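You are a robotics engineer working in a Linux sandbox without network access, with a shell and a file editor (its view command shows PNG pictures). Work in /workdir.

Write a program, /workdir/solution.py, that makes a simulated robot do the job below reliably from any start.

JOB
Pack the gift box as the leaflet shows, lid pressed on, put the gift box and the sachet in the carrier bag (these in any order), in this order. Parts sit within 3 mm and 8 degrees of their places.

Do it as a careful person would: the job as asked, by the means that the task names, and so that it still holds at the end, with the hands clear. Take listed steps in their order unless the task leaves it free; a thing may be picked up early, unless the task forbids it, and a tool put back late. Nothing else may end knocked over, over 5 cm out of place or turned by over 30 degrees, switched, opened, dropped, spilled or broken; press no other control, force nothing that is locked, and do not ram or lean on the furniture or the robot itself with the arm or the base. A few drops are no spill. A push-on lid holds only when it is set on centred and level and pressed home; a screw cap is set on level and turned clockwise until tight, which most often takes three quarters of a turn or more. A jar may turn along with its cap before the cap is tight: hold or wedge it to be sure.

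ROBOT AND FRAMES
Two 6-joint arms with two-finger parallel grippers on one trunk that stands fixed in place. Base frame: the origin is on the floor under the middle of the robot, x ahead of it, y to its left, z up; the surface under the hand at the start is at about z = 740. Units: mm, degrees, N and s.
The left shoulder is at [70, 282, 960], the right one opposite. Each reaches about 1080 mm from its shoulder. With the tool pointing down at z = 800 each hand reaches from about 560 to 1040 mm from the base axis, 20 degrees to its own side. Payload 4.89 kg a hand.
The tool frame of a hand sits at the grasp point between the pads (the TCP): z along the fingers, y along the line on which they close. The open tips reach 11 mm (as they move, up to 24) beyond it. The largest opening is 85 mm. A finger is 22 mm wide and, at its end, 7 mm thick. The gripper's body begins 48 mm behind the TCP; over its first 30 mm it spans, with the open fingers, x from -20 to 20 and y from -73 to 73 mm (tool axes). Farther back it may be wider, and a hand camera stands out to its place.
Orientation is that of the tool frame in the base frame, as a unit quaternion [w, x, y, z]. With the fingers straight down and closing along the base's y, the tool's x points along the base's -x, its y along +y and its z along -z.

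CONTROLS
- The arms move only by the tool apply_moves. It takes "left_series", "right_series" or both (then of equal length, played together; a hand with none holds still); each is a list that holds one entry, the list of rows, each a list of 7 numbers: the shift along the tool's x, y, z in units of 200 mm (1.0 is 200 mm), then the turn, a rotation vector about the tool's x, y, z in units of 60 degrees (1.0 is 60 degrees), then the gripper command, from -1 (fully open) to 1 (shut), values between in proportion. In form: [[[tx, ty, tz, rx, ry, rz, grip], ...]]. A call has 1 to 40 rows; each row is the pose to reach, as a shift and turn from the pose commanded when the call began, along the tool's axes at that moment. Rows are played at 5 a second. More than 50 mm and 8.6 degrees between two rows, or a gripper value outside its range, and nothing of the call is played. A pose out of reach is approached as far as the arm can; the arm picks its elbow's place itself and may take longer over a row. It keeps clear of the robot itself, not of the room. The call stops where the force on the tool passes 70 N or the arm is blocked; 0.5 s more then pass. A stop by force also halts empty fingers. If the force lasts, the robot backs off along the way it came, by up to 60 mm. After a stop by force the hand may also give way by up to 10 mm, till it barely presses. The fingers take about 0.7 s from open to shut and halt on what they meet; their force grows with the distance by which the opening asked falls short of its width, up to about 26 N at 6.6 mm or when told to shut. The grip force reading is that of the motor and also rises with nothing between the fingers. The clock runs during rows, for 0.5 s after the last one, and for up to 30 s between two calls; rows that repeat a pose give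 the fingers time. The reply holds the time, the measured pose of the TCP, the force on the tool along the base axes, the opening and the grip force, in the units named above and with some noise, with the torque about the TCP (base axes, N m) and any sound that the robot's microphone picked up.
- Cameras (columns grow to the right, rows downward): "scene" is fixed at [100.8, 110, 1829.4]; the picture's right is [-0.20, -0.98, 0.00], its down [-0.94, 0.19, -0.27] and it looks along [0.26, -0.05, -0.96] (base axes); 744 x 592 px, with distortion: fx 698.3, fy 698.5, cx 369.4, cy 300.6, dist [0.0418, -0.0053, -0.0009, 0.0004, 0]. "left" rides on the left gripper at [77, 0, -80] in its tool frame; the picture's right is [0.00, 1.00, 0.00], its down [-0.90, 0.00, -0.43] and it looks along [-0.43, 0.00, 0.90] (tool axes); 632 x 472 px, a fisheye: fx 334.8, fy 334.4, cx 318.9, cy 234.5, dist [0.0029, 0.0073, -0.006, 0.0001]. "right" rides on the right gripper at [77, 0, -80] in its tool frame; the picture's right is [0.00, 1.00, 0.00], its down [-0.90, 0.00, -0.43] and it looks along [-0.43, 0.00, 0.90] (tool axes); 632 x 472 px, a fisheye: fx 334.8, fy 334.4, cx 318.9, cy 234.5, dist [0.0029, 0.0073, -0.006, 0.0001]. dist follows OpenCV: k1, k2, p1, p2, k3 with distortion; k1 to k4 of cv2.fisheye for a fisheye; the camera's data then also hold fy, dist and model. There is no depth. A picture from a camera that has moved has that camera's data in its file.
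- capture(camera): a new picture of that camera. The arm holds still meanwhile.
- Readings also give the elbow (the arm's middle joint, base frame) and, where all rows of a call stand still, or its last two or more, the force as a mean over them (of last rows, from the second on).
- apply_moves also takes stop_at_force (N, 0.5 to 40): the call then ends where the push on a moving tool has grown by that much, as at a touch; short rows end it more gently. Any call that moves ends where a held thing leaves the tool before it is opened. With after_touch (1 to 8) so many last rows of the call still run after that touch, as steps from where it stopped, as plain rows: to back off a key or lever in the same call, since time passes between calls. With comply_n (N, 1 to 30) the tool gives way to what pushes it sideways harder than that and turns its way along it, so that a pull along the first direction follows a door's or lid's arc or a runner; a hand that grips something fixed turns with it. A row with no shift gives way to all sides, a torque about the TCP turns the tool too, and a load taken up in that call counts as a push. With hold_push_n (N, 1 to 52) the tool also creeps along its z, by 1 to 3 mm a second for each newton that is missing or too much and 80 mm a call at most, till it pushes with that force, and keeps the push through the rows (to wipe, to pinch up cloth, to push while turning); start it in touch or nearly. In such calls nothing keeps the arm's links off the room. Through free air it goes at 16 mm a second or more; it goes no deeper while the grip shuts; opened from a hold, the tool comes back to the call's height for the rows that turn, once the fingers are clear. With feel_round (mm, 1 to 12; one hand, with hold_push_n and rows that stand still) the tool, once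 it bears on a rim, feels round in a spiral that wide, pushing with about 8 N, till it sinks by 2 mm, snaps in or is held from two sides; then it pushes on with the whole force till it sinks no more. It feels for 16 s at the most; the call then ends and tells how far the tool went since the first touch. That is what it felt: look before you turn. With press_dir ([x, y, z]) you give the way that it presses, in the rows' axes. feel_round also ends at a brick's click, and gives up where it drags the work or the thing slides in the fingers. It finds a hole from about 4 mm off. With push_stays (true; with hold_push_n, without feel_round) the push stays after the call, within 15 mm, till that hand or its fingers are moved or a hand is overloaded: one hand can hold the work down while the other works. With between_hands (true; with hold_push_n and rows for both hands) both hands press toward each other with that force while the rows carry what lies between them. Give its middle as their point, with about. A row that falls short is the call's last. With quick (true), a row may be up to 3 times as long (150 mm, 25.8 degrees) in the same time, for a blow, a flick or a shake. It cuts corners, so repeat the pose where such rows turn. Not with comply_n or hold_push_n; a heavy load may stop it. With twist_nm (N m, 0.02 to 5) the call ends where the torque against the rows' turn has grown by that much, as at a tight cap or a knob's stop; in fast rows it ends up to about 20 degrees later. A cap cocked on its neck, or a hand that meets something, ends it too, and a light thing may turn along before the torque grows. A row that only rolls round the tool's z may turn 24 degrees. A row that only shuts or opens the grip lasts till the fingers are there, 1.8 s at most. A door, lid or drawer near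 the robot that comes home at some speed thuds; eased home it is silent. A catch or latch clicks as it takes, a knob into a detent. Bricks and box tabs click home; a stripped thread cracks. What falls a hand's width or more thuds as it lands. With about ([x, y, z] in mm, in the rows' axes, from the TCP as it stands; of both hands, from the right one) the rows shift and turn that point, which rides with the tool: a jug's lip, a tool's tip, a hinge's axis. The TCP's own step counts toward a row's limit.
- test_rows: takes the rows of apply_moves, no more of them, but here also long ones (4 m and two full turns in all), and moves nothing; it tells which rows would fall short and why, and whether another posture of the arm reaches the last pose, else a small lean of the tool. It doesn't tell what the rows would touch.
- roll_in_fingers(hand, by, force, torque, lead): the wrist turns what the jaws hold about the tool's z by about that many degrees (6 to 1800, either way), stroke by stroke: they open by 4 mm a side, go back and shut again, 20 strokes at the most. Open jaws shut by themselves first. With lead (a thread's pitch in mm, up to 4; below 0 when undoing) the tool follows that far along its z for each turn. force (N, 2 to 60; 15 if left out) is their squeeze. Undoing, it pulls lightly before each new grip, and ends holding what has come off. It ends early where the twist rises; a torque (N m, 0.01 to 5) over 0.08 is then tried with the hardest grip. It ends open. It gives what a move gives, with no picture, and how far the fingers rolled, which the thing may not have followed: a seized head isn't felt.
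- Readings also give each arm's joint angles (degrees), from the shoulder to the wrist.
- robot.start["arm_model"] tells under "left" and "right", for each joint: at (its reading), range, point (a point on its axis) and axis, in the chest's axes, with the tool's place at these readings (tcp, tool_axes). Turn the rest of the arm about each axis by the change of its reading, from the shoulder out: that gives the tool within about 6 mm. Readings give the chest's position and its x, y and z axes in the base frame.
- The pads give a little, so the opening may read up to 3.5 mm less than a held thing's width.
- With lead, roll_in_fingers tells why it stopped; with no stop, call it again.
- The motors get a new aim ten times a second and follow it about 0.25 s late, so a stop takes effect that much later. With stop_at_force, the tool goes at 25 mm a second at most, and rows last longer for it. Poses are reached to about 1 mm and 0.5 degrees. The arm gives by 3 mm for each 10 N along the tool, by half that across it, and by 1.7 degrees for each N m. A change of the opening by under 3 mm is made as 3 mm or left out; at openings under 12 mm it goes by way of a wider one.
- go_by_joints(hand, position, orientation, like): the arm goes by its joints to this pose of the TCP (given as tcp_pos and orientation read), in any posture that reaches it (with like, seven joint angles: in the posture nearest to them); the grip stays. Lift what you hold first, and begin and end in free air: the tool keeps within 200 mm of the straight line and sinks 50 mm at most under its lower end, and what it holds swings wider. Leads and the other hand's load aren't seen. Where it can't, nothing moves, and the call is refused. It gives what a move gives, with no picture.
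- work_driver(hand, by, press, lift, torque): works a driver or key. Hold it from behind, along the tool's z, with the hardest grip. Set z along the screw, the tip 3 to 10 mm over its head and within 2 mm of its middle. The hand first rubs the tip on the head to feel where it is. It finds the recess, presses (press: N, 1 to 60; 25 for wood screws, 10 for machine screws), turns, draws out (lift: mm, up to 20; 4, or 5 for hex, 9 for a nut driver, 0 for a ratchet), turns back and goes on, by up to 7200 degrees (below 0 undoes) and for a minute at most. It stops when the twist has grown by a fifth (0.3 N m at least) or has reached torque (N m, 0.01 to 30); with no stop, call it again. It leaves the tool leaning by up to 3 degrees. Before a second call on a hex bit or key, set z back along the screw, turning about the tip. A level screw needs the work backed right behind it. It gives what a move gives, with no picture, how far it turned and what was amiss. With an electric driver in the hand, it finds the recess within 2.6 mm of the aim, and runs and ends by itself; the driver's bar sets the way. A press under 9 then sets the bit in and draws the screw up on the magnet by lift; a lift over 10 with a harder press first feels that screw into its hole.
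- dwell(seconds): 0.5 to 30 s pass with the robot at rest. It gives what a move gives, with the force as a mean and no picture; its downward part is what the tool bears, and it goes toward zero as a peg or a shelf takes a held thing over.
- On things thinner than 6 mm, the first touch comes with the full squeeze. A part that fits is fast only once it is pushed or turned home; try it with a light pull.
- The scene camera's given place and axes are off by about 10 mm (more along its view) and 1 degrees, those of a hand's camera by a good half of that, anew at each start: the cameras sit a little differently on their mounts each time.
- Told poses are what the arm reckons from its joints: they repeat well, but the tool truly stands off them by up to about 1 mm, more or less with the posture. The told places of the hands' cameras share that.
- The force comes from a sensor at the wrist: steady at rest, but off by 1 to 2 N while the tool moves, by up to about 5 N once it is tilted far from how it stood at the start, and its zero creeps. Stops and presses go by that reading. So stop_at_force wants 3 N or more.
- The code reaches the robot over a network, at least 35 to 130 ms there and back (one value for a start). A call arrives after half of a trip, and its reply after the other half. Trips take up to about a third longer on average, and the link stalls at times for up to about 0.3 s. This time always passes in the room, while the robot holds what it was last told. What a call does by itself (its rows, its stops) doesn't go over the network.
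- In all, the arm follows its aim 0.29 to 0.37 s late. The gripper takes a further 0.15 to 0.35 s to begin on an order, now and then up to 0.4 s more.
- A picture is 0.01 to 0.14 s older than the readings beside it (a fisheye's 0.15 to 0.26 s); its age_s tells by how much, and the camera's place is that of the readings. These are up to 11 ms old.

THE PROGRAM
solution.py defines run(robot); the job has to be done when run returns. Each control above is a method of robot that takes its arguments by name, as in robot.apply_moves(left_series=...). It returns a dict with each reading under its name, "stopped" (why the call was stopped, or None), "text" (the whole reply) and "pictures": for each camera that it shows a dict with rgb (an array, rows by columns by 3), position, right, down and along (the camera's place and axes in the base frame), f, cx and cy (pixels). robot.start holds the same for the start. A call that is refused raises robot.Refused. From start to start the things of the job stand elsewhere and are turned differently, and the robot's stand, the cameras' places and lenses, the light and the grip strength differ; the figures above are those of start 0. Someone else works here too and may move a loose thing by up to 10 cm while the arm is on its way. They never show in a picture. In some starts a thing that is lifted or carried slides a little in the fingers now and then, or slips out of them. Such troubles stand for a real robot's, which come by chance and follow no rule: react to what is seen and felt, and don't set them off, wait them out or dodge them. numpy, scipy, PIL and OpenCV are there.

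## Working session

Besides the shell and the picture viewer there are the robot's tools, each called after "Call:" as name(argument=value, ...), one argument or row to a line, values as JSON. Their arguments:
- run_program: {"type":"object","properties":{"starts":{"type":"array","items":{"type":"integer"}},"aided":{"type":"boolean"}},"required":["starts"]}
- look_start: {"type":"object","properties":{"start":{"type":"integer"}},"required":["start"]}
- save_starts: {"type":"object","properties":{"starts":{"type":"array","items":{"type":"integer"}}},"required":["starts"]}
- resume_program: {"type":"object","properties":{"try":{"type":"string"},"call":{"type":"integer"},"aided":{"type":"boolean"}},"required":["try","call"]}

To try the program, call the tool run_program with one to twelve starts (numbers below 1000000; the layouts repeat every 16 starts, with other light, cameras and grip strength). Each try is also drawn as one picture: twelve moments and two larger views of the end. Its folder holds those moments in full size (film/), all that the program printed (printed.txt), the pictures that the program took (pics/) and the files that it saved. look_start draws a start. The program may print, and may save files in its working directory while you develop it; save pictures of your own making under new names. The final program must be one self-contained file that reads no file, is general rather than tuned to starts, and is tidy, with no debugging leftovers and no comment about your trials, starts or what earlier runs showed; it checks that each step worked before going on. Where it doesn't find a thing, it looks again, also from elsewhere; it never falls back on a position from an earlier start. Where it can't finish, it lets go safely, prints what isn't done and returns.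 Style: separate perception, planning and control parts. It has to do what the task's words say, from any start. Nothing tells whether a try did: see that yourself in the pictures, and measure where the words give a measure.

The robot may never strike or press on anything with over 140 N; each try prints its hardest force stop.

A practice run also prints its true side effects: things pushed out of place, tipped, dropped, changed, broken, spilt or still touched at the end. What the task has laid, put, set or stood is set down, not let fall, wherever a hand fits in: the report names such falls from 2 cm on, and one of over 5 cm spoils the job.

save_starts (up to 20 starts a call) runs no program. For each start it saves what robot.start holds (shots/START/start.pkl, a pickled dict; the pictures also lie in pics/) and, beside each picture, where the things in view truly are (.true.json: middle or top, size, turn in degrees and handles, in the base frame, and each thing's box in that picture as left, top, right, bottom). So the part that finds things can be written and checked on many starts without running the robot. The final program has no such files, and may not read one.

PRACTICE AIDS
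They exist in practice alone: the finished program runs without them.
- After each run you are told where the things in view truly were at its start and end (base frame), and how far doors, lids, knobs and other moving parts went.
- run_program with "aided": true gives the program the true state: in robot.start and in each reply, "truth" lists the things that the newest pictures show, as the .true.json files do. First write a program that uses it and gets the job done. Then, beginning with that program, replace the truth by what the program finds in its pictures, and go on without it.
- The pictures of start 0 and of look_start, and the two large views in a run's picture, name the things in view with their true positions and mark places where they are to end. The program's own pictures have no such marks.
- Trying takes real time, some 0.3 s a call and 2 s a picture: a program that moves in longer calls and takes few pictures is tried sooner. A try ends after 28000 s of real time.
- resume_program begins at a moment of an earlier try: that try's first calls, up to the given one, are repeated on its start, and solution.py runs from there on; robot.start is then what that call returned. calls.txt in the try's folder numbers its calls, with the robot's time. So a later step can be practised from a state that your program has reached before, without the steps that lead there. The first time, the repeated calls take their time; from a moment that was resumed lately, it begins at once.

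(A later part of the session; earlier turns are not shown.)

```bash
cd /workdir; cat dev/p2_view.py dev/p3_search.py
```

```text
# ======================================================================================
# Perception
# ======================================================================================

@dataclass
class Camera:
    """What is learnt about a hand's camera: where it truly sits, and its colour cast."""
    correction: np.ndarray = field(default_factory=lambda: np.eye(4))
    gain: np.ndarray = field(default_factory=lambda: np.ones(3))
    margin: float = 8.0


class View:
    """One picture of a hand's fisheye camera, with the hand and what it holds."""

    def __init__(self, picture, camera, opening):
        self.camera = camera
        self.raw = cv2.GaussianBlur(np.asarray(picture["rgb"], np.float32), (0, 0), 0.7)
        axes = np.column_stack([picture["right"], picture["down"], picture["along"]])
        self.told = pose(picture["position"], Rotation.from_matrix(axes).as_matrix())
        self.tool = self.told @ inverse(CAMERA_MOUNT)
        self.focal = np.array([picture["f"], picture.get("fy", picture["f"])])
        self.centre = np.array([picture["cx"], picture["cy"]])
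        self.lens = np.array(picture["dist"][:4])
        self.hand = [part.moved(self.tool) for part in finger_blocks(opening)[:10] + PALM[:1]]
        self.load = []

    @property
    def T(self):
        return self.told @ self.camera.correction

    def _bend(self, t2):
        k = self.lens
        return 1 + t2 * (k[0] + t2 * (k[1] + t2 * (k[2] + t2 * k[3])))

    def pixels(self, points):
        T = self.T
        q = (points - T[:3, 3]) @ T[:3, :3]
        r = np.hypot(q[..., 0], q[..., 1]) + 1e-9
        t = np.arctan2(r, q[..., 2])
        return q[..., :2] * (t * self._bend(np.minimum(t, 1.3) ** 2) / r)[..., None] * self.focal + self.centre

    def rays(self, pixels):
        m = (np.asarray(pixels, float) - self.centre) / self.focal
        d = np.linalg.norm(m, axis=-1) + 1e-9
        t = d
        for _ in range(4):
            t = d / self._bend(t * t)
        return np.concatenate([m * (np.sin(t) / d)[..., None], np.cos(t)[..., None]], -1) @ self.T[:3, :3].T

    def slopes(self, points):
        """Pixels of points and their change for each mm along the base axes (n x 2 x 3)."""
        uv = self.pixels(points[:, None] + np.vstack([np.zeros(3), 0.01 * np.eye(3)]))
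        return uv[:, 0], (uv[:, 1:] - uv[:, :1]).transpose(0, 2, 1) / 0.01

    def framed(self, uv, border=3):
        height, width = self.raw.shape[:2]
        inside = ((uv > border) & (uv < (width - 1 - border, height - 1 - border))).all(axis=-1)
        return inside & (np.linalg.norm((uv - self.centre) / self.focal, axis=-1) < 1.04)

    def shows(self, points, blocks=()):
        """Which points are in the picture and hidden neither by the hand nor by the blocks."""
        return self.framed(self.pixels(points)) & (self.free_way(points - self.T[:3, 3], blocks) >= 1)

    def free_way(self, ways, blocks):
        """After how many of its lengths each way from the camera meets the hand or a block."""
        eye = self.T[:3, 3]
        return np.min([part.entry(eye, ways, self.camera.margin) for part in self.hand + self.load]
                      + [part.entry(eye, ways, 1.0) for part in blocks], axis=0)


def sample(image, uv):
    """Bilinear look-up at pixel places given as rows x columns x 2."""
    uv = uv.astype(np.float32)
    return cv2.remap(image, uv[..., 0], uv[..., 1], cv2.INTER_LINEAR, borderMode=cv2.BORDER_REPLICATE)


# ---- Fitting a shape's edges to pictures ---------------------------------------------

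@dataclass
class Edges:
    """Model points in view, and how far along their normals the picture's edges lie from them."""
    index: np.ndarray
    points: np.ndarray
    gradient: np.ndarray
    offset: np.ndarray
    weight: np.ndarray
    expected: np.ndarray


def find_edges(view, shape, T, reach, blocks=()):
    at, direction, face1, face2, out, key = np.split(shape.edges[:, :18], 6, axis=1)
    to_eye = unit(carry(inverse(T), view.T[:3, 3]) - at)
    facing1, facing2 = (to_eye * face1).sum(1), (to_eye * face2).sum(1)
    outline = (facing1 > 0) != (facing2 > 0)
    marked = (shape.edges[:, 18] == MARK) & (facing1 > 0.2)
    crease = (shape.edges[:, 18] == CORNER) & (np.minimum(facing1, facing2) > 0.15)
    index = np.flatnonzero(outline | marked | crease)
    index = index[view.shows(carry(T, at[index]), [*blocks, *(blind.moved(T) for blind in shape.blinds)])]
    if not len(index):
        return Edges(index, np.zeros((0, 3)), np.zeros((0, 3)), *np.zeros((3, 0)))
    points = carry(T, at[index])
    uv, slopes = view.slopes(points)
    along = unit(np.einsum("nij,nj->ni", slopes, direction[index] @ T[:3, :3].T))
    normal = along[:, ::-1] * (1, -1)
    outward = np.einsum("nij,nj->ni", slopes, out[index] @ T[:3, :3].T)
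    normal *= np.where((normal * outward).sum(1) < 0, -1, 1)[:, None]

    steps = np.arange(-np.ceil(reach) - 3, np.ceil(reach) + 3.5)
    line = uv[:, None] + steps[:, None] * normal[:, None]
    profile = sum(sample(view.raw, line + side * along[:, None]) for side in (-1.2, 0, 1.2)) / 3 * view.camera.gain
    strength = np.linalg.norm(profile[:, 2:] - profile[:, :-2], axis=2)
    key = key[index] * ~crease[index, None]
    fall = np.einsum("nsc,nc->ns", profile[:, :-4] - profile[:, 4:], key)
    gate = np.where(key.any(axis=1)[:, None], np.clip(fall / 8, 0, 1), 1)
    before, here, after = strength[:, :-2], strength[:, 1:-1], strength[:, 2:]
    quality = np.where((here >= before) & (here > after), gate * here / (here + 12), 0)
    best = np.argmax(quality * np.exp(-0.5 * (steps[2:-2] / reach) ** 2), axis=1)
    rows = np.arange(len(index))
    a, b, c = before[rows, best], here[rows, best], after[rows, best]
    offset = steps[2:-2][best] + np.clip(0.5 * (a - c) / (a - 2 * b + c - 1e-6), -0.5, 0.5)
    expected = np.where(crease[index], 0.3, 1.0)
    weight = expected * np.clip((quality[rows, best] - 0.2) / 0.35, 0, 1)
    return Edges(index, points, np.einsum("ni,nij->nj", normal, slopes), offset, weight, expected)


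def pose_slopes(edges, about):
    """How the edges' offsets change with a shift and a turn about a point, in base axes."""
    return np.hstack([edges.gradient, np.radians(np.cross(edges.points - about, edges.gradient))])


def robust_weights(edges, left_over, reach):
    return edges.weight / (1 + (left_over / max(0.5, 0.3 * reach)) ** 2) ** 2 / EDGE_NOISE ** 2


def nudged(T, step):
    return pose(T[:3, 3] + step[:3], twist(step)[:3, :3] @ T[:3, :3])


def pose_error(T, guess):
    return np.concatenate([T[:3, 3] - guess[:3, 3], rotation_vector(T[:3, :3] @ guess[:3, :3].T)])


EDGE_NOISE = 1.5


@dataclass
class Fit:
    T: np.ndarray
    support: float
    count: int
    spread: np.ndarray


def fit_shape(views, shape, guess, slack, reaches=(6, 4, 2.5, 1.5), blocks=(), axes=np.eye(3), start=None):
    """The pose near the guess that lays the shape's edges on those of the pictures.

    slack gives the guess's uncertainty: shifts along and turns about the given axes.
    """
    frame = np.kron(np.eye(2), axes)
    prior = frame @ np.diag(1 / np.square(slack)) @ frame.T
    T = (guess if start is None else start).copy()
    for reach in reaches:
        found = [find_edges(view, shape, T, reach, blocks) for view in views]
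        edges = Edges(*(np.concatenate([getattr(e, name) for e in found]) for name in Edges.__annotations__))
        slopes, error, step = pose_slopes(edges, T[:3, 3]), pose_error(T, guess), np.zeros(6)
        for width in (2 * reach, reach, reach):
            weighted = slopes.T * robust_weights(edges, edges.offset - slopes @ step, width)
            normal = weighted @ slopes + prior
            step = np.linalg.solve(normal, weighted @ edges.offset - prior @ error)
        T = nudged(T, step)
    close = np.exp(-0.5 * ((edges.offset - slopes @ step) / 0.9) ** 2)
    support = float((edges.weight * close).sum() / (edges.expected.sum() + 3))
    return Fit(T, support, len(edges.index), np.sqrt(np.diag(frame.T @ np.linalg.inv(normal) @ frame)))


def calibrate(camera, views, things):
    """Finds where the camera truly sits from views of still things, given as (shape, pose).

    Returns the things' refined poses and the support of the view that fits worst.
    """
    poses = [T.copy() for _, T in things]
    size = 6 + 6 * len(things)
    prior = np.diag(1 / np.square([6, 6, 6, 1, 1, 1] + [30, 30, 30, 10, 10, 10] * len(things)))
    for reach in (14, 10, 7, 5, 3, 2, 1.5, 1.5):
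        rows = []
        for number, view in enumerate(views):
            for k, (shape, _) in enumerate(things):
                edges = find_edges(view, shape, poses[k], reach)
                slopes = np.zeros((len(edges.index), size))
                slopes[:, :6] = -pose_slopes(edges, view.T[:3, 3]) @ np.kron(np.eye(2), view.T[:3, :3])
                slopes[:, 6 + 6 * k:12 + 6 * k] = pose_slopes(edges, poses[k][:3, 3])
                rows.append((edges, slopes, number))
        error = np.concatenate([pose_error(camera.correction, np.eye(4)), np.zeros(size - 6)])
        step = np.zeros(size)
        for width in (2 * reach, reach, reach):
            normal, right = prior.copy(), -prior @ error
            for edges, slopes, _ in rows:
                weighted = slopes.T * robust_weights(edges, edges.offset - slopes @ step, width)
                normal, right = normal + weighted @ slopes, right + weighted @ edges.offset
            step = np.linalg.solve(normal, right)
        camera.correction = camera.correction @ twist(step[:6])
        poses = [nudged(T, step[6 + 6 * k:12 + 6 * k]) for k, T in enumerate(poses)]
    hits, expected = np.zeros(len(views)), np.full(len(views), 3.0)
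    for edges, slopes, number in rows:
        hits[number] += (edges.weight * np.exp(-0.5 * ((edges.offset - slopes @ step) / 0.9) ** 2)).sum()
        expected[number] += edges.expected.sum()
    return poses, hits / expected



# ---- Searching for a shape by its colours --------------------------------------------

TABLE_TOP = 740.0
MAT_GREY = 150.0


def ramp(values, zero, one):
    return np.clip((values - zero) / (one - zero), 0, 1)


def tints(rgb):
    """Redness, yellowness, rosiness (which warm or cool light leaves alone) and brightness."""
    r, g, b = np.moveaxis(np.log(rgb / MAT_GREY + 0.02), -1, 0)
    return r - g, g - b, r - g - 0.7 * (g - b), np.maximum(np.maximum(r, g), b)


def colour_shares(rgb, gain):
    """How well a camera's colours match each of COLOURS, from 0 to 1."""
    red, yellow, rose, light = tints(rgb * gain)
    glare = ramp(rgb[..., 1], 205, 230)
    plain = ramp(np.abs(yellow), 0.3, 0.18) * ramp(rose, 0.2, 0.13) * ramp(rose, -0.08, -0.03)
    reddish = ramp(yellow, -0.01, 0.05) * ramp(yellow, 0.75, 0.5)
    golden = np.maximum(ramp(yellow, 0.12, 0.3) * ramp(rose, 0.08, -0.02), ramp(yellow, 0.4, 0.65))
    shares = {
        "gold": np.maximum(golden * ramp(red, -0.1, -0.02) * ramp(light, -1.3, -0.9), glare / 2),
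        "pink": ramp(rose, 0.12, 0.2) * ramp(yellow, 0.07, 0.0) * ramp(light, -0.6, -0.3),
        "green": ramp(red, -0.06, -0.14) * ramp(yellow, 0.06, 0.16),
        "brown": ramp(rose, 0.14, 0.26) * reddish * ramp(light, 0.25, 0.05) * ramp(light, -1.3, -0.9),
        "copper": ramp(rose, 0.08, 0.14) * reddish,
        "white": plain * np.maximum(ramp(rose, 0.015, 0.045) * ramp(light, -0.15, 0.15), glare),
        "dark": ramp(light, -0.4, -0.62) * ramp(yellow, 0.55, 0.35),
        "mat": plain * ramp(rose, 0.05, 0.02) * ramp(light, -0.9, -0.6) * (1 - glare),
    }
    return np.stack([shares[name] for name in COLOURS], -1)


def balance_colours(camera, views, area):
    """Sets the camera's gain so that the mat, the least rosy of the plain surfaces, is grey."""
    grid = np.stack(np.meshgrid(*(np.arange(low, high, 6) for low, high in area), [TABLE_TOP]), -1).reshape(-1, 3)
    rgb = np.vstack([sample(view.raw, view.pixels(grid)[None])[0][view.shows(grid)] for view in views])
    camera.gain = MAT_GREY / np.median(rgb[rgb.min(axis=1) > 0.6 * rgb.max(axis=1)], axis=0)
    for _ in range(2):
        _, yellow, rose, light = tints(rgb * camera.gain)
        plain = (np.abs(yellow) < 0.15) & (np.abs(rose) < 0.12) & (light > -0.55) & (rgb.max(axis=1) < 235)
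        camera.gain = MAT_GREY / np.median(rgb[plain & (rose <= np.percentile(rose[plain], 40))], axis=0)


class Evidence:
    """The colours that some views agree on, level by level over an area of the table."""

    def __init__(self, views, area, step, blocks):
        self.step, self.levels = step, {}
        self.grid = np.stack(np.meshgrid(*(np.arange(low, high, step) for low, high in area), indexing="ij"), -1)
        self.pictures = []
        for view in views:
            height, width = view.raw.shape[:2]
            coarse = np.stack(np.meshgrid(np.arange(0, width, 4), np.arange(0, height, 4)), -1) + 2.0
            depth = np.where(view.framed(coarse), view.free_way(view.rays(coarse), blocks), 0)
            shares = colour_shares(view.raw, view.camera.gain).astype(np.float32)
            self.pictures.append((view, shares, depth))

    def level(self, number):
        """For each colour, a map from -1/2 (not there) over 0 (not seen) to 1/2 (there)."""
        if number not in self.levels:
            points = np.dstack([self.grid, np.full(self.grid.shape[:2], number * self.step)])
            total, count = 0.0, 0.3
            for view, shares, depth in self.pictures:
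                uv = view.pixels(points)
                u, v = np.moveaxis(np.clip(np.rint(uv), 0, np.array(shares.shape[1::-1]) - 1).astype(int), -1, 0)
                seen = view.framed(uv) & (np.linalg.norm(points - view.T[:3, 3], axis=-1) < depth[v // 4, u // 4] + 3)
                total, count = total + (shares[v, u] - 0.5) * seen[..., None], count + seen[..., None]
            self.levels[number] = np.moveaxis(total / count, -1, 0).astype(np.float32, order="C")
        return self.levels[number]

    def match(self, points, weights, colour):
        """The mean evidence of a colour at points that are given from each place of the grid."""
        score = np.zeros(self.grid.shape[:2], np.float32)
        rows, columns = score.shape
        for (i, j, k), weight in zip(np.rint(points / self.step).astype(int), weights / weights.sum()):
            if abs(i) < rows and abs(j) < columns:
                source = self.level(k)[colour, max(i, 0):rows + min(i, 0), max(j, 0):columns + min(j, 0)]
                score[max(-i, 0):rows + min(-i, 0), max(-j, 0):columns + min(-j, 0)] += np.float32(weight) * source
        return score

    def score(self, shape, T):
        """A map of how well a shape fits: all its colours are there, and one of them ends around it."""
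        points, colours = carry(T, shape.paints[:, :3]), shape.paints[:, 6].astype(int)
        weights = 0.15 + shape.paints[:, 3:6] @ T[2, :3]
        corners, halo = carry(T, shape.corners), []
        for a, b, side in sides_of(corners[ConvexHull(corners[:, :2]).vertices] * (1, 1, 0)):
            halo += list(np.linspace(a, b, 2 * int(np.linalg.norm(b - a) / 9) + 3)[1::2] + 7 * side)
        halo = np.array(halo[::len(halo) // 24 + 1]) + np.percentile(points[weights > 0, 2], 70) * Z
        groups = [(weights > 0) & (colours == colour) for colour in set(colours[weights > 0])]
        inside = [self.match(points[group], weights[group], colours[group][0]) for group in groups]
        around = [self.match(halo, np.ones(len(halo)), colours[group][0]) for group in groups]
        return 0.35 * (np.min(inside, axis=0) + np.mean(inside, axis=0)) - 0.3 * np.min(around, axis=0)


def propose(evidence, shape, floor, yaws=None):
    """Likely poses of a shape that rests at the given height: a few places, each with a few turns."""
    yaw_step = min(15.0, np.degrees(3 * evidence.step / shape.size.max()))
    for up, period in shape.rests:
        turns = np.arange(0, max(period, 1), yaw_step) if yaws is None else np.array(yaws)
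        poses = [shape.resting(up, yaw, (0, 0, floor)) for yaw in turns]
        scores = np.array([evidence.score(shape, T) for T in poses])
        best = scores.max(axis=0)
        peaks = np.argwhere((best == ndimage.maximum_filter(best, 11)) & (best > 0.03))
        for peak in sorted(peaks, key=lambda peak: -best[tuple(peak)])[:4]:
            near = np.abs(evidence.grid - evidence.grid[tuple(peak)]).max(axis=-1) < 5.5 * evidence.step
            around, left = scores[:, near], np.ones(len(turns), bool)
            while left.any() and around[left].max() > 0.7 * around.max():
                k, place = np.unravel_index((around * left[:, None]).argmax(), around.shape)
                left &= np.abs(wrap(turns - turns[k], max(period, 1))) > 25
                yield shift(*evidence.grid[near][place]) @ poses[k]


def colour_match(views, shape, T, blocks=()):
    """How well the pictures show the shape's colours where they should be, from 0 to 1."""
    points, normals = carry(T, shape.paints[:, :3]), shape.paints[:, 3:6] @ T[:3, :3].T
    colours = shape.paints[:, 6].astype(int)
    blocks = [*blocks, *(blind.moved(T) for blind in shape.blinds)]
    hits, counts = np.zeros((2, len(COLOURS)))
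    for view in views:
        seen = view.shows(points, blocks) & ((unit(view.T[:3, 3] - points) * normals).sum(1) > 0.25)
        shares = colour_shares(sample(view.raw, view.pixels(points)[None])[0], view.camera.gain)
        np.add.at(hits, colours[seen], shares[seen, colours[seen]])
        np.add.at(counts, colours[seen], 1)
    shares = hits[counts > 2] / (counts[counts > 2] + 0.5)
    return float(np.exp(np.log(shares + 0.02).mean())) if len(shares) else 0.0


SURE_SUPPORT, SURE_COLOUR = 0.55, 0.35


def search(views, shape, area, floor, blocks=(), yaws=None):
    """The best fit of a shape that rests somewhere in the area, or None if it is not in the pictures."""
    step = float(np.clip(shape.size.max() / 45, 3, 6))
    slack = [2 * step + views[0].camera.margin] * 3 + [np.clip(500 / shape.size.max(), 1, 12)] * 2 + [15]
    reaches = (1.5 * step + views[0].camera.margin / 2, 6, 4, 2.5)
    fits = []
    for T in propose(Evidence(views, area, step, blocks), shape, floor, yaws):
        showing = [view for view in views if view.shows(carry(T, shape.corners), blocks).any()]
        if showing and all(part.distance(T[:3, 3]) > 0 for part in blocks):
            fits.append(fit_shape(showing, shape, T, slack, reaches, blocks))
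    fits = sorted(fits, key=lambda fit: -fit.support * colour_match(views, shape, fit.T, blocks))[:3]
    fits = [fit_shape(views, shape, fit.T, slack, (4, 3, 2, 1.5, 1.5), blocks) for fit in fits]
    fits = [fit for fit in fits if convincing(fit, views, shape, blocks)]
    return max(fits, key=lambda fit: fit.support, default=None)


def convincing(fit, views, shape, blocks):
    return fit.support > SURE_SUPPORT and colour_match(views, shape, fit.T, blocks) > SURE_COLOUR
```

```bash
cd /workdir; cat dev/p4_world.py dev/p5_plan.py
```

```text
# ---- What is known of the table ------------------------------------------------------

MAT_TOP = TABLE_TOP + 6
HOLDER = Block(shift(-55, -10, 11), np.array([17.0, 9.0, 8.0]))


class World:
    """The things and where they were last seen; the packed parts count as part of the box."""

    def __init__(self):
        self.shapes, self.poses = dict(SHAPES), {}
        self.packed, self.last_seen = [], {}
        self.side_wall = None

    def set_packed(self, names):
        self.packed = list(names)
        self.shapes["box"] = SHAPES["shut box"] if "lid" in names else box_shape(self.packed)
        for name in names:
            self.poses.pop(name, None)

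    def where(self, name):
        if name not in self.poses:
            raise Trouble(f"the {name} is not to be seen")
        return self.poses[name]

    def forget(self, name):
        if name in self.poses:
            self.last_seen[name] = self.poses.pop(name)[:3, 3]

    def likely_place(self, name):
        return self.last_seen.get(name, carry(self.poses["mat"], HOLDER.T[:3, 3]) if name == "tag" else None)

    def solids(self, name):
        return [solid.moved(self.poses[name]) for solid in self.shapes[name].solids] if name in self.poses else []

    def blocks(self, but=()):
        """Everything that stands on the table."""
        return [solid for name in self.poses if name not in (*but, "mat") for solid in self.solids(name)]

    def beside_mat(self, x, y, z=0.0):
        return np.array([*(self.poses["mat"][:2, 3] + (x, y)), z])

    def fixtures(self):
        """The table, the mat with the tag's holder, the walls and the shelf, placed from what was seen."""
        fixed = [block((-100, -1500, 0), (1500, 1500, TABLE_TOP))]
        if "mat" not in self.poses:
            return fixed
        x, y, _ = self.beside_mat(0, 0)
        back = self.poses["leaflet"][0, 3] if "leaflet" in self.poses else x + 238
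        side = y - 670 if self.side_wall is None else self.side_wall
        if "leaflet" not in self.poses:
            leaflet = SHAPES["leaflet"].resting(SHAPES["leaflet"].rests[0][0], -90, (back, y - 140, TABLE_TOP))
            fixed.append(Block(leaflet, SHAPES["leaflet"].size / 2 + (100, 0, 0)))
        if "bag" not in self.poses:
            fixed.append(block((x - 70, y - 600, 0), (x + 110, y - 285, 975)))
        return fixed + self.solids("mat") + [
            HOLDER.moved(self.poses["mat"]), block((back + 94, -1500, 0), (1500, 1500, 2500)),
            block((back - 115, -1500, 1275), (1500, 1500, 2500)), block((x - 200, -1500, 0), (1500, side, 2500)),
            block((x - 200, y + 450, 0), (1500, 1500, 830))]

    def areas(self, near=None):
        """Where to search, in turn: round a place, on the mat, and on all of the table."""
        x, y, _ = self.beside_mat(0, 0)
        table = np.array([(x - 185, x + 320), (y - 640, y + 430)])
        wishes = [[(x - 140, x + 140), (y - 270, y + 270)], table]
        if near is not None:
            wishes[:0] = [[(c - reach, c + reach) for c in near[:2]] for reach in (60, 220)]
        return [np.clip(wish, table[:, :1], table[:, 1:]) for wish in wishes]

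    def level_rest(self, name, T):
        """The nearest pose in which the thing rests flat on the mat or the table, if there is one."""
        shape = self.shapes[name]
        T = max((T @ S for S in shape.symmetries), key=lambda A: max(A[2, :3] @ up for up, _ in shape.rests).round(2))
        up = max((T[:3, :3] @ up for up, _ in shape.rests), key=lambda up: up[2])
        level = pose(T[:3, 3], raising(up)[:3, :3] @ T[:3, :3])
        mat = self.solids("mat")[0]
        floor = MAT_TOP if mat.distance(np.array([*T[:2, 3], MAT_TOP - 1])) < 0 else TABLE_TOP
        lift = floor - shape.lowest(level)
        return shift(z=lift) @ level if angle(up, Z) < 20 and abs(lift) < 8 else None

    def refit(self, name, views, slack=4.0):
        """Makes a thing's pose exact from new views; False if it is not seen where it was."""
        shape, guess = self.shapes[name], self.poses[name]
        blocks = self.blocks(but=[name])
        tilt = float(np.clip(300 / shape.size.max(), 3, 8))
        free = max((fit_shape(views, shape, guess, [slack, slack, 2, tilt, tilt, 5], (2 * slack, 4, 3, 2, 1.5), blocks,
                              start=nudged(guess, np.array([0, 0, 0, *lean, 0])))
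                    for lean in [(0, 0), (tilt, 0), (-tilt, 0), (0, tilt), (0, -tilt)]), key=lambda fit: fit.support)
        fits = [free]
        for level in (self.level_rest(name, T) for T in (guess, free.T)):
            if level is not None:
                flat = fit_shape(views, shape, level, [slack, slack, 0.05, 0.05, 0.05, 5], (5, 3, 2, 1.5), blocks)
                fits.append(Fit(flat.T, flat.support + 0.08, flat.count, flat.spread))
        best = max(fits, key=lambda fit: fit.support)
        LOG(name, "refit", len(views), [round(f.support, 2) for f in fits], best.count, "col %.2f" % colour_match(views, shape, best.T, blocks), "moved", pose_error(best.T, guess), "at", best.T[:3, 3], "tilt %.1f" % angle(best.T[:3, 2], Z))
        if not convincing(best, views, shape, blocks):
            return False
        self.poses[name] = best.T
        return True

    def find(self, name, views, areas, floors=(TABLE_TOP + 3,)):
        """Searches the areas in turn for a thing; True if it was found."""
        self.poses.pop(name, None)
        for area, floor in itertools.product(areas, floors):
            fit = search(views, self.shapes[name], area, floor, self.blocks())
            if fit:
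                self.poses[name] = fit.T
                self.refit(name, views)
                return True
        return False

    def seat_error(self, name, views):
        """How far a part is seen to be from its place in the box, in mm and degrees; None if it is not seen there."""
        box, shape = self.poses["box"], self.shapes[name]
        blocks = [blind.moved(box) for blind in self.shapes["box"].blinds] * (name != "lid")
        if name == "insert":
            blocks = [block((-95, -29, -9), (95, 29, 7)).moved(box)]
        fit = fit_shape(views, shape, box @ PLACES[name], [2, 2, 3, 3, 3, 3], (5, 4, 2.5, 1.5), blocks)
        LOG(name, "SEAT", pose_error(inverse(box) @ fit.T, PLACES[name]), "s %.2f" % fit.support, fit.count, "col %.2f" % colour_match(views, shape, fit.T, blocks))
        return apart(fit.T, box @ PLACES[name]) if convincing(fit, views, shape, blocks) else None

    def find_fixture(self, name, views, area, yaws):
        """Searches for the mat or the leaflet, which lie square to the table."""
        fit = search(views, SHAPES[name], area, TABLE_TOP, self.blocks(but=[name]), yaws)
        LOG(name, "fixture", fit and (fit.support, fit.T[:3, 3], heading(fit.T[:3, 0])))
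        if fit:
            self.poses[name] = SHAPES[name].resting(SHAPES[name].rests[0][0], heading(fit.T[:3, 0]),
                                                    (*fit.T[:2, 3], TABLE_TOP))
        return bool(fit)


# ======================================================================================
# Planning
# ======================================================================================

# ---- The arm and the room it needs ---------------------------------------------------

SIDES = {"left": 1, "right": -1}
UPPER_ARM, FOREARM = 425.0, 392.0
ARM_RADII = np.array([50.0, 62, 62, 62, 55, 58, 62, 72])


@dataclass
class Posture:
    points: np.ndarray
    bearing: float
    roll: float


def posture(side, T):
    """Points along the arm, its bearing and the wrist's roll for a tool pose; None if out of reach."""
    sign, tool_x, tool_z = SIDES[side], T[:3, 0], T[:3, 2]
    base, wrist3 = np.array([60.0, 420.0 * sign, 960.0]), T[:3, 3] - 242 * tool_z
    radius = np.linalg.norm((wrist3 - base)[:2])
    bearing = heading(wrist3 - base) + sign * np.degrees(np.arcsin(134 / max(radius, 134)))
    across = turn(Z, bearing)[:3, 1]
    link = unit(np.cross(tool_z, across))
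    wrist2 = wrist3 - 100 * link
    wrist1 = wrist2 + 127 * sign * across
    span = np.linalg.norm(wrist1 - base)
    roll = sign * heading([-link @ tool_x, np.cross(link, tool_x) @ tool_z])
    if radius < 190 or not 170 < span < 800 or abs(tool_z @ across) > 0.9:
        return None
    along, line = (UPPER_ARM ** 2 - FOREARM ** 2 + span ** 2) / (2 * span), unit(wrist1 - base)
    elbow = base + along * line + np.sqrt(UPPER_ARM ** 2 - along ** 2) * np.cross(line, across)
    return Posture(np.array([wrist3 + 45 * tool_z, wrist3, wrist2, *np.linspace(wrist1, elbow, 5)]), bearing, roll)


@functools.cache
def gripper_skin(opening):
    """Points on the gripper, and the extra room that each needs; the finger ends come first."""
    parts = finger_blocks(opening)
    ends = np.vstack([part.skin(6) for part in parts[:4]])
    rest = np.vstack([part.skin(14) for part in parts[4:] + PALM + CAMERA_HOUSING])
    return np.vstack([ends, rest]), np.concatenate([np.zeros(len(ends)), np.full(len(rest), 3.0)])


def skin_of(blocks):
    return np.vstack([np.zeros((0, 3))] + [part.skin(10) for part in blocks])


def clearance(side, T, opening, blocks, load=skin_of([])):
    """The least distance of the arm, the gripper and its load from the blocks; negative if out of reach."""
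    arm = posture(side, T)
    if arm is None or abs(arm.roll) > 170:
        return -1e3
    skin, extra = gripper_skin(round(opening))
    points = np.vstack([carry(T, skin), carry(T, load), arm.points])
    extra = np.concatenate([extra, np.zeros(len(load)), ARM_RADII])
    return min((part.distance(points) - extra).min() for part in blocks)


def eased(start, end, step, spin=None):
    """Poses on a straight line that start and end gently; step is the most mm for a row."""
    between, degrees = orientation_path(start, end, spin)
    length = np.linalg.norm(end[:3, 3] - start[:3, 3])
    count = int(np.ceil(max(length / step, degrees / 7.5, 1e-3) * 1.5))
    t = np.arange(1, count + 1) / count
    return [pose(start[:3, 3] + s * (end[:3, 3] - start[:3, 3]), between(s)) for s in t * t * (3 - 2 * t)]


def path_through(side, stops, step):
    """Poses from stop to stop; the wrist goes the way round that its joint allows."""
    path = []
    for start, end in zip(stops, stops[1:]):
        a, b = posture(side, start), posture(side, end)
        spin = b.bearing - a.bearing + SIDES[side] * (b.roll - a.roll) if a and b else None
        if max(apart(start, end)) > 0.05:
            path += eased(start, end, step, spin)
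    return path or stops[-1:]


def at_height(T, z):
    return pose((*T[:2, 3], max(z, T[2, 3])), T[:3, :3])


# ---- Grasps --------------------------------------------------------------------------

@dataclass(eq=False)
class Grasp:
    """The tool's pose in a thing's frame, the width held, and the openings to take and to let go."""
    T: np.ndarray
    width: float
    opening: float
    release: float
    cost: float = 0.0


def grasp_at(point, yaw, width, opening, release, lean=0, depth=0.0):
    """A grasp whose tips go some depth past a point; with no lean it comes from the thing's top."""
    T = tool_down(point, yaw, lean) @ shift(z=depth - tip_reach(width))
    return Grasp(T, width, opening, release, 0.1 * abs(depth - 5) * bool(lean))


def leaning_grasps(point, yaw, width, opening, depths):
    """Grasps from all sides round one closing line, to stand up or turn what has toppled."""
    leans = [sign * lean for lean in (30, 45, 60, 90, 120, 135, 150) for sign in (1, -1)] + [180]
    return [grasp_at(point, yaw, width, opening, min(width + 12, opening), lean, depth)
            for lean in leans for depth in depths]


POT_GRASPS = [grasp_at((0, 0, 6.5), 0, 34, 52, 44)]
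# The grasps that fit the room at a thing's final place.
SEATING_GRASPS = {
    "insert": [grasp_at((-2.75, 0, -1), yaw, 9.5, 28, 24) for yaw in (90, -90)],
    "face cream": POT_GRASPS,
    "clay mask": POT_GRASPS,
    "night cream": POT_GRASPS,
    "soap": [grasp_at((0, 0, 6.5), 0, 32, 50, 42)],
    "tag": [grasp_at((0, 0, 10), 0, 2, 16, 12.5)],
    "lid": [grasp_at((-10, 0, 2), 0, 58, 72, 68)],
    "box": [grasp_at((0, 0, 3.5), 0, 58, 76, 65)],
    "sachet": [grasp_at((0, 0, 30.5), 0, 2.5, 34, 13)],
}
OTHER_GRASPS = {name: leaning_grasps((0, 0, 0), 0, 34, 52, [5]) for name in ("face cream", "clay mask", "night cream")}
OTHER_GRASPS["soap"] = (leaning_grasps((0, 0, 0), 0, 32, 48, [4, -4]) + leaning_grasps((0, 0, 0), 90, 16, 32, [4])
                        + [grasp_at((0, 0, 6.5), 90, 16, 32, 28)])
OTHER_GRASPS["sachet"] = leaning_grasps((0, 0, -26), 90, 76.5, WIDEST, [6, 0])


@dataclass
class Hold:
    """A pose of a thing at which one hand has room for one grasp."""
    T: np.ndarray
    cost: float


@dataclass
class Transfer:
    """One carry of a thing; it is final if it ends at the thing's goal."""
    side: str
    grasp: Grasp
    start: np.ndarray
    end: np.ndarray
    cost: float
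    final: bool


def links(start, end, extra=0.0, final=False):
    """The carries between two sets of holds."""
    return [Transfer(side, grasp, hold.T, end[side, grasp].T, hold.cost + end[side, grasp].cost + extra, final)
            for (side, grasp), hold in start.items() if (side, grasp) in end]


def cheapest(transfers):
    return min((transfer.cost for transfer in transfers), default=np.inf)


HOVER = 75.0
SAFE_HEIGHT = 880.0


class Planner:
    """Finds routes, viewpoints and carries in the world as it is known."""

    def __init__(self, world):
        self.world = world

    def parking(self, side):
        if side == "left":
            return tool_down((330, 540, 1050))
        wall = self.world.side_wall
        return tool_down((310, -330 if wall is None else min(wall + 230, -300), 1070))

    def obstacles(self, side, but=()):
        parked = self.parking("right" if side == "left" else "left")
        return self.world.fixtures() + self.world.blocks(but) + [block((-70, -80, -310), (110, 80, 20)).moved(parked)]

    def routes(self, side, start, end, opening, load):
        """Free ways from pose to pose, the lowest first: up, across and down."""
        blocks, skin = self.obstacles(side), skin_of(load)
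        tight = min(clearance(side, T, opening, blocks, skin) for T in (start, end))
        lowest = max(start[2, 3], end[2, 3], 0 if load else SAFE_HEIGHT)
        middle = self.world.beside_mat(0, -40) if "mat" in self.world.poses else np.array([400.0, 0, 0])
        for wanted, detour, rise in itertools.product((18, min(tight, 8) - 1), (False, True),
                                                      (0, 20, 45, 75, 110, 150, 200, 250)):
            if rise and lowest + rise > 1100:
                continue
            up, down = at_height(start, lowest + rise), at_height(end, lowest + rise)
            halfway = path_through(side, [up, down], 45)
            between = [pose(middle + up[2, 3] * Z, halfway[len(halfway) // 2][:3, :3])] * detour
            legs = [([up, *between, down], wanted), ([start, up], min(tight, 8) - 1), ([down, end], min(tight, 8) - 1)]
            if all(clearance(side, T, opening, blocks, skin) >= need
                   for stops, need in legs for T in path_through(side, stops, 35)):
                yield [start, up, *between, down, end]

    def viewpoint(self, side, target, yaw, pitch, distance, load):
        """A free pose from which the camera sees the target, or None."""
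        blocks, skin = self.obstacles(side), skin_of(load)
        for farther, swing in itertools.product((0, 40, 90), (0, 20, -20)):
            T = tool_down((0, 0, 0), yaw + swing, pitch)
            T[:3, 3] = target - carry(T, CAMERA_MOUNT[:3, 3] + (distance + farther) * unit([-0.3, 0, 0.95]))
            if T[2, 3] > 850 and clearance(side, T, WIDEST, blocks, skin) > 18:
                return T
        return None

    def grip_room(self, side, T, grasp, blocks, above=40.0):
        """The clearance for coming to a tool pose, shutting there, and lifting."""
        room = np.inf
        for A, opening in ((T, grasp.opening), (T, grasp.width), (T @ shift(z=-30), grasp.opening),
                           (T @ shift(z=-HOVER), grasp.opening), (shift(z=above) @ T, grasp.width)):
            if room > 0:
                room = min(room, clearance(side, A, opening, blocks))
        return room

    def holds(self, poses, grasps, but, above=40.0, liking=lambda T: 0.0):
        """For each hand and grasp, the best of some equal poses of a thing."""
        found = {}
        for side in SIDES:
            blocks = self.obstacles(side, but)
            for T, grasp in itertools.product(poses, grasps):
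                tool = T @ grasp.T
                lean, arm = angle(tool[:3, 2], -Z), None
                if lean < 63 and abs(tool[2, 1]) < 0.4:
                    arm = posture(side, tool)
                if arm is None:
                    continue
                cost = grasp.cost / 2 + (lean / 45) ** 2 + (arm.roll / 160) ** 4 + abs(arm.roll) / 400 + liking(tool)
                if (side, grasp) in found and found[side, grasp].cost < cost:
                    continue
                room = self.grip_room(side, tool, grasp, blocks, above)
                cost += (max(0.0, 12 - room) / 8) ** 2
                if room > 1.5 and ((side, grasp) not in found or cost < found[side, grasp].cost):
                    found[side, grasp] = Hold(T, cost)
        return found

    def resting_holds(self, name, T, but=()):
        poses = [T @ S for S in self.world.shapes[name].symmetries]
        return self.holds(poses, SEATING_GRASPS[name] + OTHER_GRASPS.get(name, []), [name, *but])

    def seat_holds(self, name):
        """Holds at a part's place in the box; pots and soap best with the camera over the empty end."""
        box = self.world.poses["box"]
        poses = [box @ flip @ PLACES[name] for flip in self.world.shapes["box"].symmetries]
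        if name != "insert":
            poses.append(poses[0] @ turn(Z, 180))
        side_liked = box[:3, 0] * (name in OTHER_GRASPS)
        return self.holds(poses, SEATING_GRASPS[name], [name, "box"], 90, lambda tool: -0.5 * tool[:3, 0] @ side_liked)

    def free_spots(self, name, shun=None):
        """A few places on the mat with the most room round them."""
        reach = np.linalg.norm(self.world.shapes[name].size[:2]) / 2
        mat = self.world.solids("mat")[0]
        grid = np.array([self.world.beside_mat(x, y, MAT_TOP) for x in range(-120, 121, 15) for y in range(-240, 241, 15)])
        grid = grid[mat.moved(shift(z=1e-3)).distance(grid) <= 0]
        edge = (mat.half[:2] - np.abs(carry(inverse(mat.T), grid)[:, :2])).min(axis=1)
        grid = grid[edge > min(reach + 15, 70)]
        blocks = self.world.blocks(but=[name]) + [HOLDER.moved(mat.T)] + list(shun or [])
        room = np.min([part.distance(grid + 12 * Z) for part in blocks], axis=0) - reach
        merit = np.where(room > 8, np.minimum(room, 70) - 0.1 * np.linalg.norm(grid[:, :2] - (450, 0), axis=1), -np.inf)
        spots = []
        while len(spots) < 3 and np.isfinite(merit.max()):
            spots.append(grid[merit.argmax()])
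            merit[np.linalg.norm(grid - spots[-1], axis=1) < 70] = -np.inf
        return spots

    def stages(self, name, shun=None):
        """Holds at free spots, with the thing upright or, if it has other grasps, lying."""
        shape = self.world.shapes[name]
        rests = shape.rests[:2 if name in OTHER_GRASPS else 1]
        poses = [shape.resting(up, yaw, spot) for spot in self.free_spots(name, shun) for up, period in rests
                 for yaw in range(0, (360 if up[2] < 0.9 else period) or 1, 45)]
        blocks = self.world.blocks(but=[name]) + [HOLDER.moved(self.world.poses["mat"])]
        skin = skin_of(shape.solids)
        return [self.resting_holds(name, T) for T in poses
                if min(part.distance(carry(T, skin)).min() for part in blocks) > 10]

    def transfers(self, name, start, goal, direct=True):
        """The first carries of the ways from some holds to others, the best first; by way of the mat if need be."""
        found = links(start, goal, final=True) if direct else []
        if not found and start and goal:
            stages = self.stages(name)
            to_go = [cheapest(links(stage, goal)) for stage in stages]
            for _ in range(2):
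                to_go = [min(to_go[k], *(cheapest(links(stage, other, 4 + cost)) for other, cost in zip(stages, to_go)))
                         for k, stage in enumerate(stages)]
            found = [transfer for stage, cost in zip(stages, to_go) if np.isfinite(cost)
                     for transfer in links(start, stage, cost)]
        return sorted(found, key=lambda transfer: transfer.cost)
```

```bash
cd /workdir; cat dev/p6_control.py; cat dev/dbg.py dev/lib.py
```

```text
# ======================================================================================
# Control
# ======================================================================================

def as_rows(base, poses, grip):
    """Rows for apply_moves or test_rows; the turns run on smoothly past half a turn."""
    rows, last = [], np.zeros(3)
    for T in poses:
        relative = inverse(base) @ T
        turning = rotation_vector(relative)
        last = min((turning, turning - 360 * unit(turning)), key=lambda v: np.linalg.norm(v - last))
        rows.append([*map(float, relative[:3, 3] / 200), *map(float, last / 60), grip])
    return rows


class Hand:
    """One arm with its gripper and its camera."""

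    def __init__(self, robot, side, readings):
        self.robot, self.side, self.readings = robot, side, readings
        self.camera = Camera()
        self.grip = float(np.clip(1 - 2 * self.opening / WIDEST, -1, 1))

    @property
    def T(self):
        w, x, y, z = self.readings[self.side + "_orientation"]
        return pose(self.readings[self.side + "_tcp_pos"], Rotation.from_quat([x, y, z, w]).as_matrix())

    @property
    def opening(self):
        return float(self.readings[self.side + "_opening"])

    def _send(self, rows, **options):
        """Plays rows; True if a force stopped them."""
        try:
            reply = self.robot.apply_moves(**{self.side + "_series": [rows]}, **options)
        except self.robot.Refused as refusal:
            raise Trouble(f"a move was refused: {refusal}") from refusal
        self.readings.update({key: value for key, value in reply.items() if key != "pictures"})
        if reply["stopped"] and "left the tool" in reply["stopped"]:
            raise Trouble("what the hand held has slipped out")
        return bool(reply["stopped"])

    def _play(self, poses, **options):
        while poses:
            base, count = self.T, 1
            while count < min(40, len(poses)) and apart(base, poses[count])[1] < 150:
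                count += 1
            if self._send(as_rows(base, poses[:count], self.grip), **options):
                return True
            if apart(self.T, poses[count - 1])[0] > 12:
                raise Trouble("the arm fell short of its aim")
            poses = poses[count:]
        return False

    def in_reach(self, path):
        rows = as_rows(self.T, path, self.grip)
        try:
            reply = self.robot.test_rows(**{self.side + "_series": [rows[::-(len(rows) // 40 + 1)][::-1]]})
        except self.robot.Refused:
            return False
        return "every row is in reach" in reply["text"]

    def follow(self, path):
        """Moves through free air."""
        if self._play(path + path[-1:]):
            raise Trouble("the arm met something on its way")

    def glide(self, T, step=20.0):
        self.follow(path_through(self.side, [self.T, T], step))

    def feel(self, T, force, step=2.0):
        """Goes slowly to T, or till something pushes back with that force; returns the way left."""
        start = self.T
        between, degrees = orientation_path(start, T)
        count = int(np.ceil(max(apart(start, T)[0] / step, degrees / 3, 1)))
        line = [pose(start[:3, 3] + s * (T - start)[:3, 3], between(s)) for s in np.arange(1, count + 1) / count]
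        self._play(line + [T], stop_at_force=force)
        return apart(self.T, T)[0]

    def press(self, force):
        """Pushes along the fingers for a moment; True if something was heard to snap home."""
        self._send([[0.0] * 6 + [self.grip]] * 10, hold_push_n=force)
        return self.heard("snap")

    def heard(self, sound):
        return sound in self.readings.get("text", "")

    def fingers(self, opening):
        grip = float(np.clip(1 - 2 * opening / WIDEST, -1, 1))
        if grip != self.grip or abs(self.opening - opening) > 3:
            self.grip = grip
            self._send([[0.0] * 6 + [grip]] * 2)

    def borne(self):
        """The downward force on the tool while it stands still."""
        self._send([[0.0] * 6 + [self.grip]] * 4)
        return -float(self.readings[self.side + "_ft_force"][2])

    def look(self):
        picture = self.robot.capture(camera=self.side)["pictures"][self.side]
        return View(picture, self.camera, self.opening)


@dataclass
class Load:
    """What the working hand holds, with its pose in the tool frame and its weight."""
    name: str
    grasp: Grasp
    T: np.ndarray
    weight: float = 0.0


class Skills:
    """Looking, taking and putting down with one hand at a time, while the other is parked."""

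    def __init__(self, robot, world):
        readings = {key: value for key, value in robot.start.items() if key != "pictures"}
        self.hands = {side: Hand(robot, side, readings) for side in SIDES}
        self.hand = self.hands["left"]
        self.world, self.planner = world, Planner(world)
        self.load = None

    # ---- Moving

    def leave_start(self):
        """Brings both hands down, clear of the shelf, and out to their sides."""
        for side, hand in self.hands.items():
            x, y, _ = hand.T[:3, 3]
            hand.follow(path_through(side, [hand.T, tool_down((min(x, 360), y, 1060)), self.planner.parking(side)], 45))

    def load_blocks(self, tool=np.eye(4)):
        return [solid.moved(tool @ self.load.T) for solid in self.world.shapes[self.load.name].solids] if self.load else []

    def travel(self, T):
        hand = self.hand
        routes = self.planner.routes(hand.side, hand.T, T, hand.opening, self.load_blocks())
        for stops in itertools.islice(routes, 8):
            path = path_through(hand.side, stops, 32 if self.load else 45)
            if hand.in_reach(path):
                hand.follow(path)
                self.check_load()
                return
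        raise NoWay(f"there is no free way for the {hand.side} hand")

    def park(self):
        self.travel(self.planner.parking(self.hand.side))

    def use(self, side):
        if side != self.hand.side:
            self.park()
            self.hand = self.hands[side]

    def back_off(self):
        """After trouble: notes whether the load is still there, and draws the hand out of contact."""
        hand = self.hand
        if self.load and not self.holding():
            self.load = None
        if hand.T[2, 3] < SAFE_HEIGHT:
            hand.feel(shift(z=40) @ hand.T if self.load else hand.T @ shift(z=-60), 8, 5)

    # ---- Looking

    def look_from(self, sights):
        """Views of targets, given with yaw, pitch and distance, as far as the hand has room."""
        views = []
        for sight in sights:
            T = self.planner.viewpoint(self.hand.side, *sight, self.load_blocks())
            if T is not None:
                with contextlib.suppress(NoWay):
                    self.travel(T)
                    views.append(self.look())
        return views

    def look(self):
        view = self.hand.look()
        view.load = self.load_blocks(view.tool)
        return view

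    def look_aside(self, target, tool):
        """One view of a target from across the direction of a tool pose."""
        yaw, now = lean_and_yaw(tool)[1], lean_and_yaw(self.hand.T)[1]
        for side_yaw in sorted((wrap(yaw + 90), wrap(yaw - 90)), key=lambda a: abs(a - now)):
            views = self.look_from([(target, side_yaw, -15, 200)])
            if views:
                return views
        return []

    def measure(self, name, views):
        if not self.world.refit(name, views):
            self.world.forget(name)
            raise Trouble(f"the {name} is not where it was")

    def measure_load(self, view):
        """Sees how the load sits between the fingers; it can only shift and turn along the pads."""
        load, shape = self.load, self.world.shapes[self.load.name]
        if load.name != "tag":
            view.load = []
            fit = fit_shape([view], shape, view.tool @ load.T, [3, 0.5, 1.5, 1, 5, 1], axes=view.tool[:3, :3])
            LOG(load.name, "in hand", pose_error(inverse(view.tool) @ fit.T, load.T), "s %.2f" % fit.support, fit.count, fit.spread)
            if fit.support > 0.4:
                load.T = inverse(view.tool) @ fit.T
            view.load = self.load_blocks(view.tool)

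    # ---- Taking and putting down

    def holding(self):
        width = self.load.grasp.width
        return max(width - 5, 0.8) < self.hand.opening < width + 4

    def check_load(self):
        if self.load and not self.holding():
            raise Trouble(f"the {self.load.name} is not in the hand")

    def pick(self, name, transfer):
        world, grasp = self.world, transfer.grasp
        world.poses[name] = transfer.start
        self.use(transfer.side)
        hand = self.hand
        views = self.look_aside(transfer.start[:3, 3], transfer.start @ grasp.T)
        if views:
            self.measure(name, views)
        hand.fingers(grasp.opening)
        self.travel(world.poses[name] @ grasp.T @ shift(z=-HOVER))
        views.append(self.look())
        self.measure(name, views)
        self.check_room(name, grasp)
        hand.glide(world.poses[name] @ grasp.T @ shift(z=-30))
        views.append(self.look())
        self.measure(name, views)
        self.check_room(name, grasp)
        unladen = hand.borne()
        if hand.feel(world.poses[name] @ grasp.T, 6, 4) > 3.5:
            raise Trouble(f"the fingers met something on their way round the {name}")
        hand.fingers(0)
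        wanted = inverse(grasp.T)
        error = pose_error(inverse(hand.T) @ world.poses[name], wanted) * (1, 0, 1, 0, 1, 0)
        self.load = Load(name, grasp, nudged(wanted, error))
        world.forget(name)
        if not self.holding():
            self.load = None
            hand.fingers(grasp.opening)
            raise Trouble(f"the fingers did not get hold of the {name}")
        hand.glide(shift(z=25) @ hand.T, 10)
        self.load.weight = hand.borne() - unladen
        LOG(name, "lifted, weight %.2f" % self.load.weight, "error", error)
        self.check_load()

    def check_room(self, name, grasp):
        blocks = self.planner.obstacles(self.hand.side, [name])
        if self.planner.grip_room(self.hand.side, self.world.poses[name] @ grasp.T, grasp, blocks) < 0:
            raise Trouble(f"there is no room to take the {name} this way")

    def let_go(self, retreat=55.0):
        """Opens the fingers and draws back along them; returns where the load was left."""
        hand, load = self.hand, self.load
        left_at = hand.T @ load.T
        self.load = None
        hand.fingers(load.grasp.release)
        hand.glide(hand.T @ shift(z=-retreat), 12)
        return left_at

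    def set_down(self, place):
        """Stands the load on a free place of the mat."""
        hand, name = self.hand, self.load.name
        self.travel(shift(z=25) @ place @ inverse(self.load.T))
        self.measure_load(self.look())
        hand.glide(shift(z=10) @ place @ inverse(self.load.T))
        if hand.feel(shift(z=-8) @ place @ inverse(self.load.T), 3.5) > 18:
            raise Trouble(f"something is in the way of the {name}")
        self.let_go()
        self.world.poses[name] = place

# ---- development hooks ----
import pickle as _pk, time as _tm
np.set_printoptions(precision=2, suppress=True, linewidth=170)
_LOG = open('log.txt', 'w'); _N = [0, 0]; _T0 = _tm.time()
def LOG(*a):
    print(*a, file=_LOG, flush=True)
class _Spy:
    def __init__(s, r): s.r = r; s.start = r.start; s.Refused = r.Refused; s.last = dict(r.start)
    def __getattr__(s, name):
        def call(**kw):
            _N[0] += 1
            rep = getattr(s.r, name)(**kw)
            if name == 'capture':
                c = kw['camera']; p = dict(rep['pictures'][c]); rgb = np.asarray(p.pop('rgb'))
                p['png'] = cv2.imencode('.png', rgb)[1]
                _pk.dump({'pic': p, 'opening': s.last.get(c + '_opening'), 'side': c, 'truth': rep.get('truth')}, open('v%03d.pkl' % _N[0], 'wb'))
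                LOG('#%d' % _N[0], 'capture', c)
            elif name == 'test_rows':
                if 'every row' not in rep['text']: LOG('#%d' % _N[0], 'test', rep['text'][:200])
            else:
                s.last.update(rep)
                h = 'left' if 'left_series' in kw or kw.get('hand') == 'left' else 'right'
                extra = [l for l in rep['text'].split('\n') if not l.startswith(('left', 'right', 'chest', 'clock')) or 'short' in l]
                LOG('#%d' % _N[0], 't%.1f' % rep['clock'], h, {k: v for k, v in kw.items() if 'series' not in k} or '', rep[h + '_tcp_pos'], 'F', rep[h + '_ft_force'], 'w', rep[h + '_opening'], rep[h + '_gripper_force'], rep['stopped'] or '', extra or '')
            return rep
        return call
_run = run
def run(robot):
    try: _run(_Spy(robot))
    finally: LOG('real', round(_tm.time() - _T0))
import glob, pickle, json, sys, time, os
src = ''.join(open(f).read() for f in sorted(glob.glob('/workdir/dev/p[0-9]*_*.py')))
exec(compile(src, 'sol', 'exec'), globals())
np.set_printoptions(precision=2, suppress=True, linewidth=170)
NAMES = {'gift box': 'box', 'black box insert': 'insert', 'mini face cream pot': 'face cream', 'mini clay mask pot': 'clay mask', 'mini night cream pot': 'night cream', 'pink guest soap': 'soap', 'small thank-you tag': 'tag', 'gold box lid': 'lid', 'sachet': 'sachet', 'carrier bag': 'bag'}
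def truth_of(s):
    out = {}
    for c in ('scene', 'left', 'right'):
        for t in json.load(open(f'/workdir/shots/{s % 16}/pics/000_{c}.true.json'))['things']:
            if t['name'] in NAMES: out.setdefault(NAMES[t['name']], t)
    return out
def tpose(t): return pose(t['centre']) @ turn(Z, t.get('yaw', -90))
def toolpose(st, h):
    q = st[h + '_orientation']; return pose(st[h + '_tcp_pos'], Rotation.from_quat(list(q[1:]) + [q[0]]).as_matrix())
def loadview(f, cam, w=85):
    d = pickle.load(open(f, 'rb'))
    if 'png' in d['pic']: d['pic']['rgb'] = cv2.imdecode(d['pic']['png'], 1)
    v = View(d['pic'], cam[d['side']] if isinstance(cam, dict) else cam, d.get('opening', w)); v.rgb = d['pic']['rgb']; v.truth = d.get('truth'); v.side = d.get('side'); return v
def overlay(view, items, scale=3, size=None, centre=None, gamma=0.8, blocks=()):
    im = cv2.resize((255 * np.clip(view.raw / 255, 0, 1) ** gamma).astype(np.uint8)[..., ::-1].copy(), None, fx=scale, fy=scale, interpolation=cv2.INTER_CUBIC)
    for shape, T in items:
        e = find_edges(view, shape, T, 1.5, blocks)
        for uv, w, o in zip(view.pixels(e.points), e.weight / e.expected, e.offset):
            cv2.circle(im, tuple(int(round(x * 4)) for x in (uv + 0.5) * scale - 0.5), 4, (0, 255, 0) if w > 0.3 and abs(o) < 1 else (0, 0, 255), -1, shift=2)
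    if size:
        c = (view.pixels(items[0][1][:3, 3]) if centre is None else np.array(centre)) * scale
        im = cv2.getRectSubPix(im, size, (float(c[0]), float(c[1])))
    return im
def mosaic(ims, cols, f='/tmp/a.png'):
    ims = list(ims)
    while len(ims) % cols: ims.append(ims[0] * 0)
    cv2.imwrite(f, np.vstack([np.hstack(ims[k:k + cols]) for k in range(0, len(ims), cols)]))
def survey_dir(s): return glob.glob(f'/workdir/runs/0[01][09]_start{s}')[0]
def survey(s, cams=None):
    cams = cams or {'left': Camera(), 'right': Camera()}
    V = [loadview(f, cams) for f in sorted(glob.glob(survey_dir(s) + '/v*.pkl'))]
    tr = {}
    for v in V:
        for t in v.truth:
            tr.setdefault({**NAMES, 'gift kit board': 'mat', 'gift box leaflet': 'leaflet'}.get(t['name'], t['name']), t)
    return cams, V[:7], V[7:], tr
def calibrated(s):
    c = pickle.load(open('/workdir/dev/cal_survey.pkl', 'rb'))[s]
    return survey(s, {h: Camera(T, margin=2) for h, T in c.items()})
def true_pose(n, t):
    T = tpose(t)
    if n == 'mat': T[2, 3] = 743
    if n == 'leaflet': T = T @ turn(X, 54)
    return T
QUIET = [True]
def LOG(*a):
    if not QUIET[0]: print(*a)
def true_world(s):
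    """World from the survey pictures of start s (16..31)."""
    f = f'/workdir/dev/world{s}.pkl'
    w = World()
    if not os.path.exists(f):
        cams, VL, VR, tr = calibrated(s)
        balance_colours(cams['left'], VL[:4], [(250, 600), (-100, 350)])
        for n in ('mat', 'leaflet'): w.poses[n] = true_pose(n, tr[n])
        w.poses['bag'] = true_pose('bag', tr['bag'])
        for n in ['box', 'insert', 'lid', 'sachet', 'clay mask', 'night cream', 'soap', 'face cream', 'tag']:
            assert w.find(n, VL, w.areas(tr[n]['centre'])[(1 if n in ('box', 'insert', 'lid', 'sachet') else 0):]), n
        pickle.dump(w.poses, open(f, 'wb'))
    w.poses = pickle.load(open(f, 'rb')); w.side_wall = w.poses['bag'][1, 3] - 262
    return w
```

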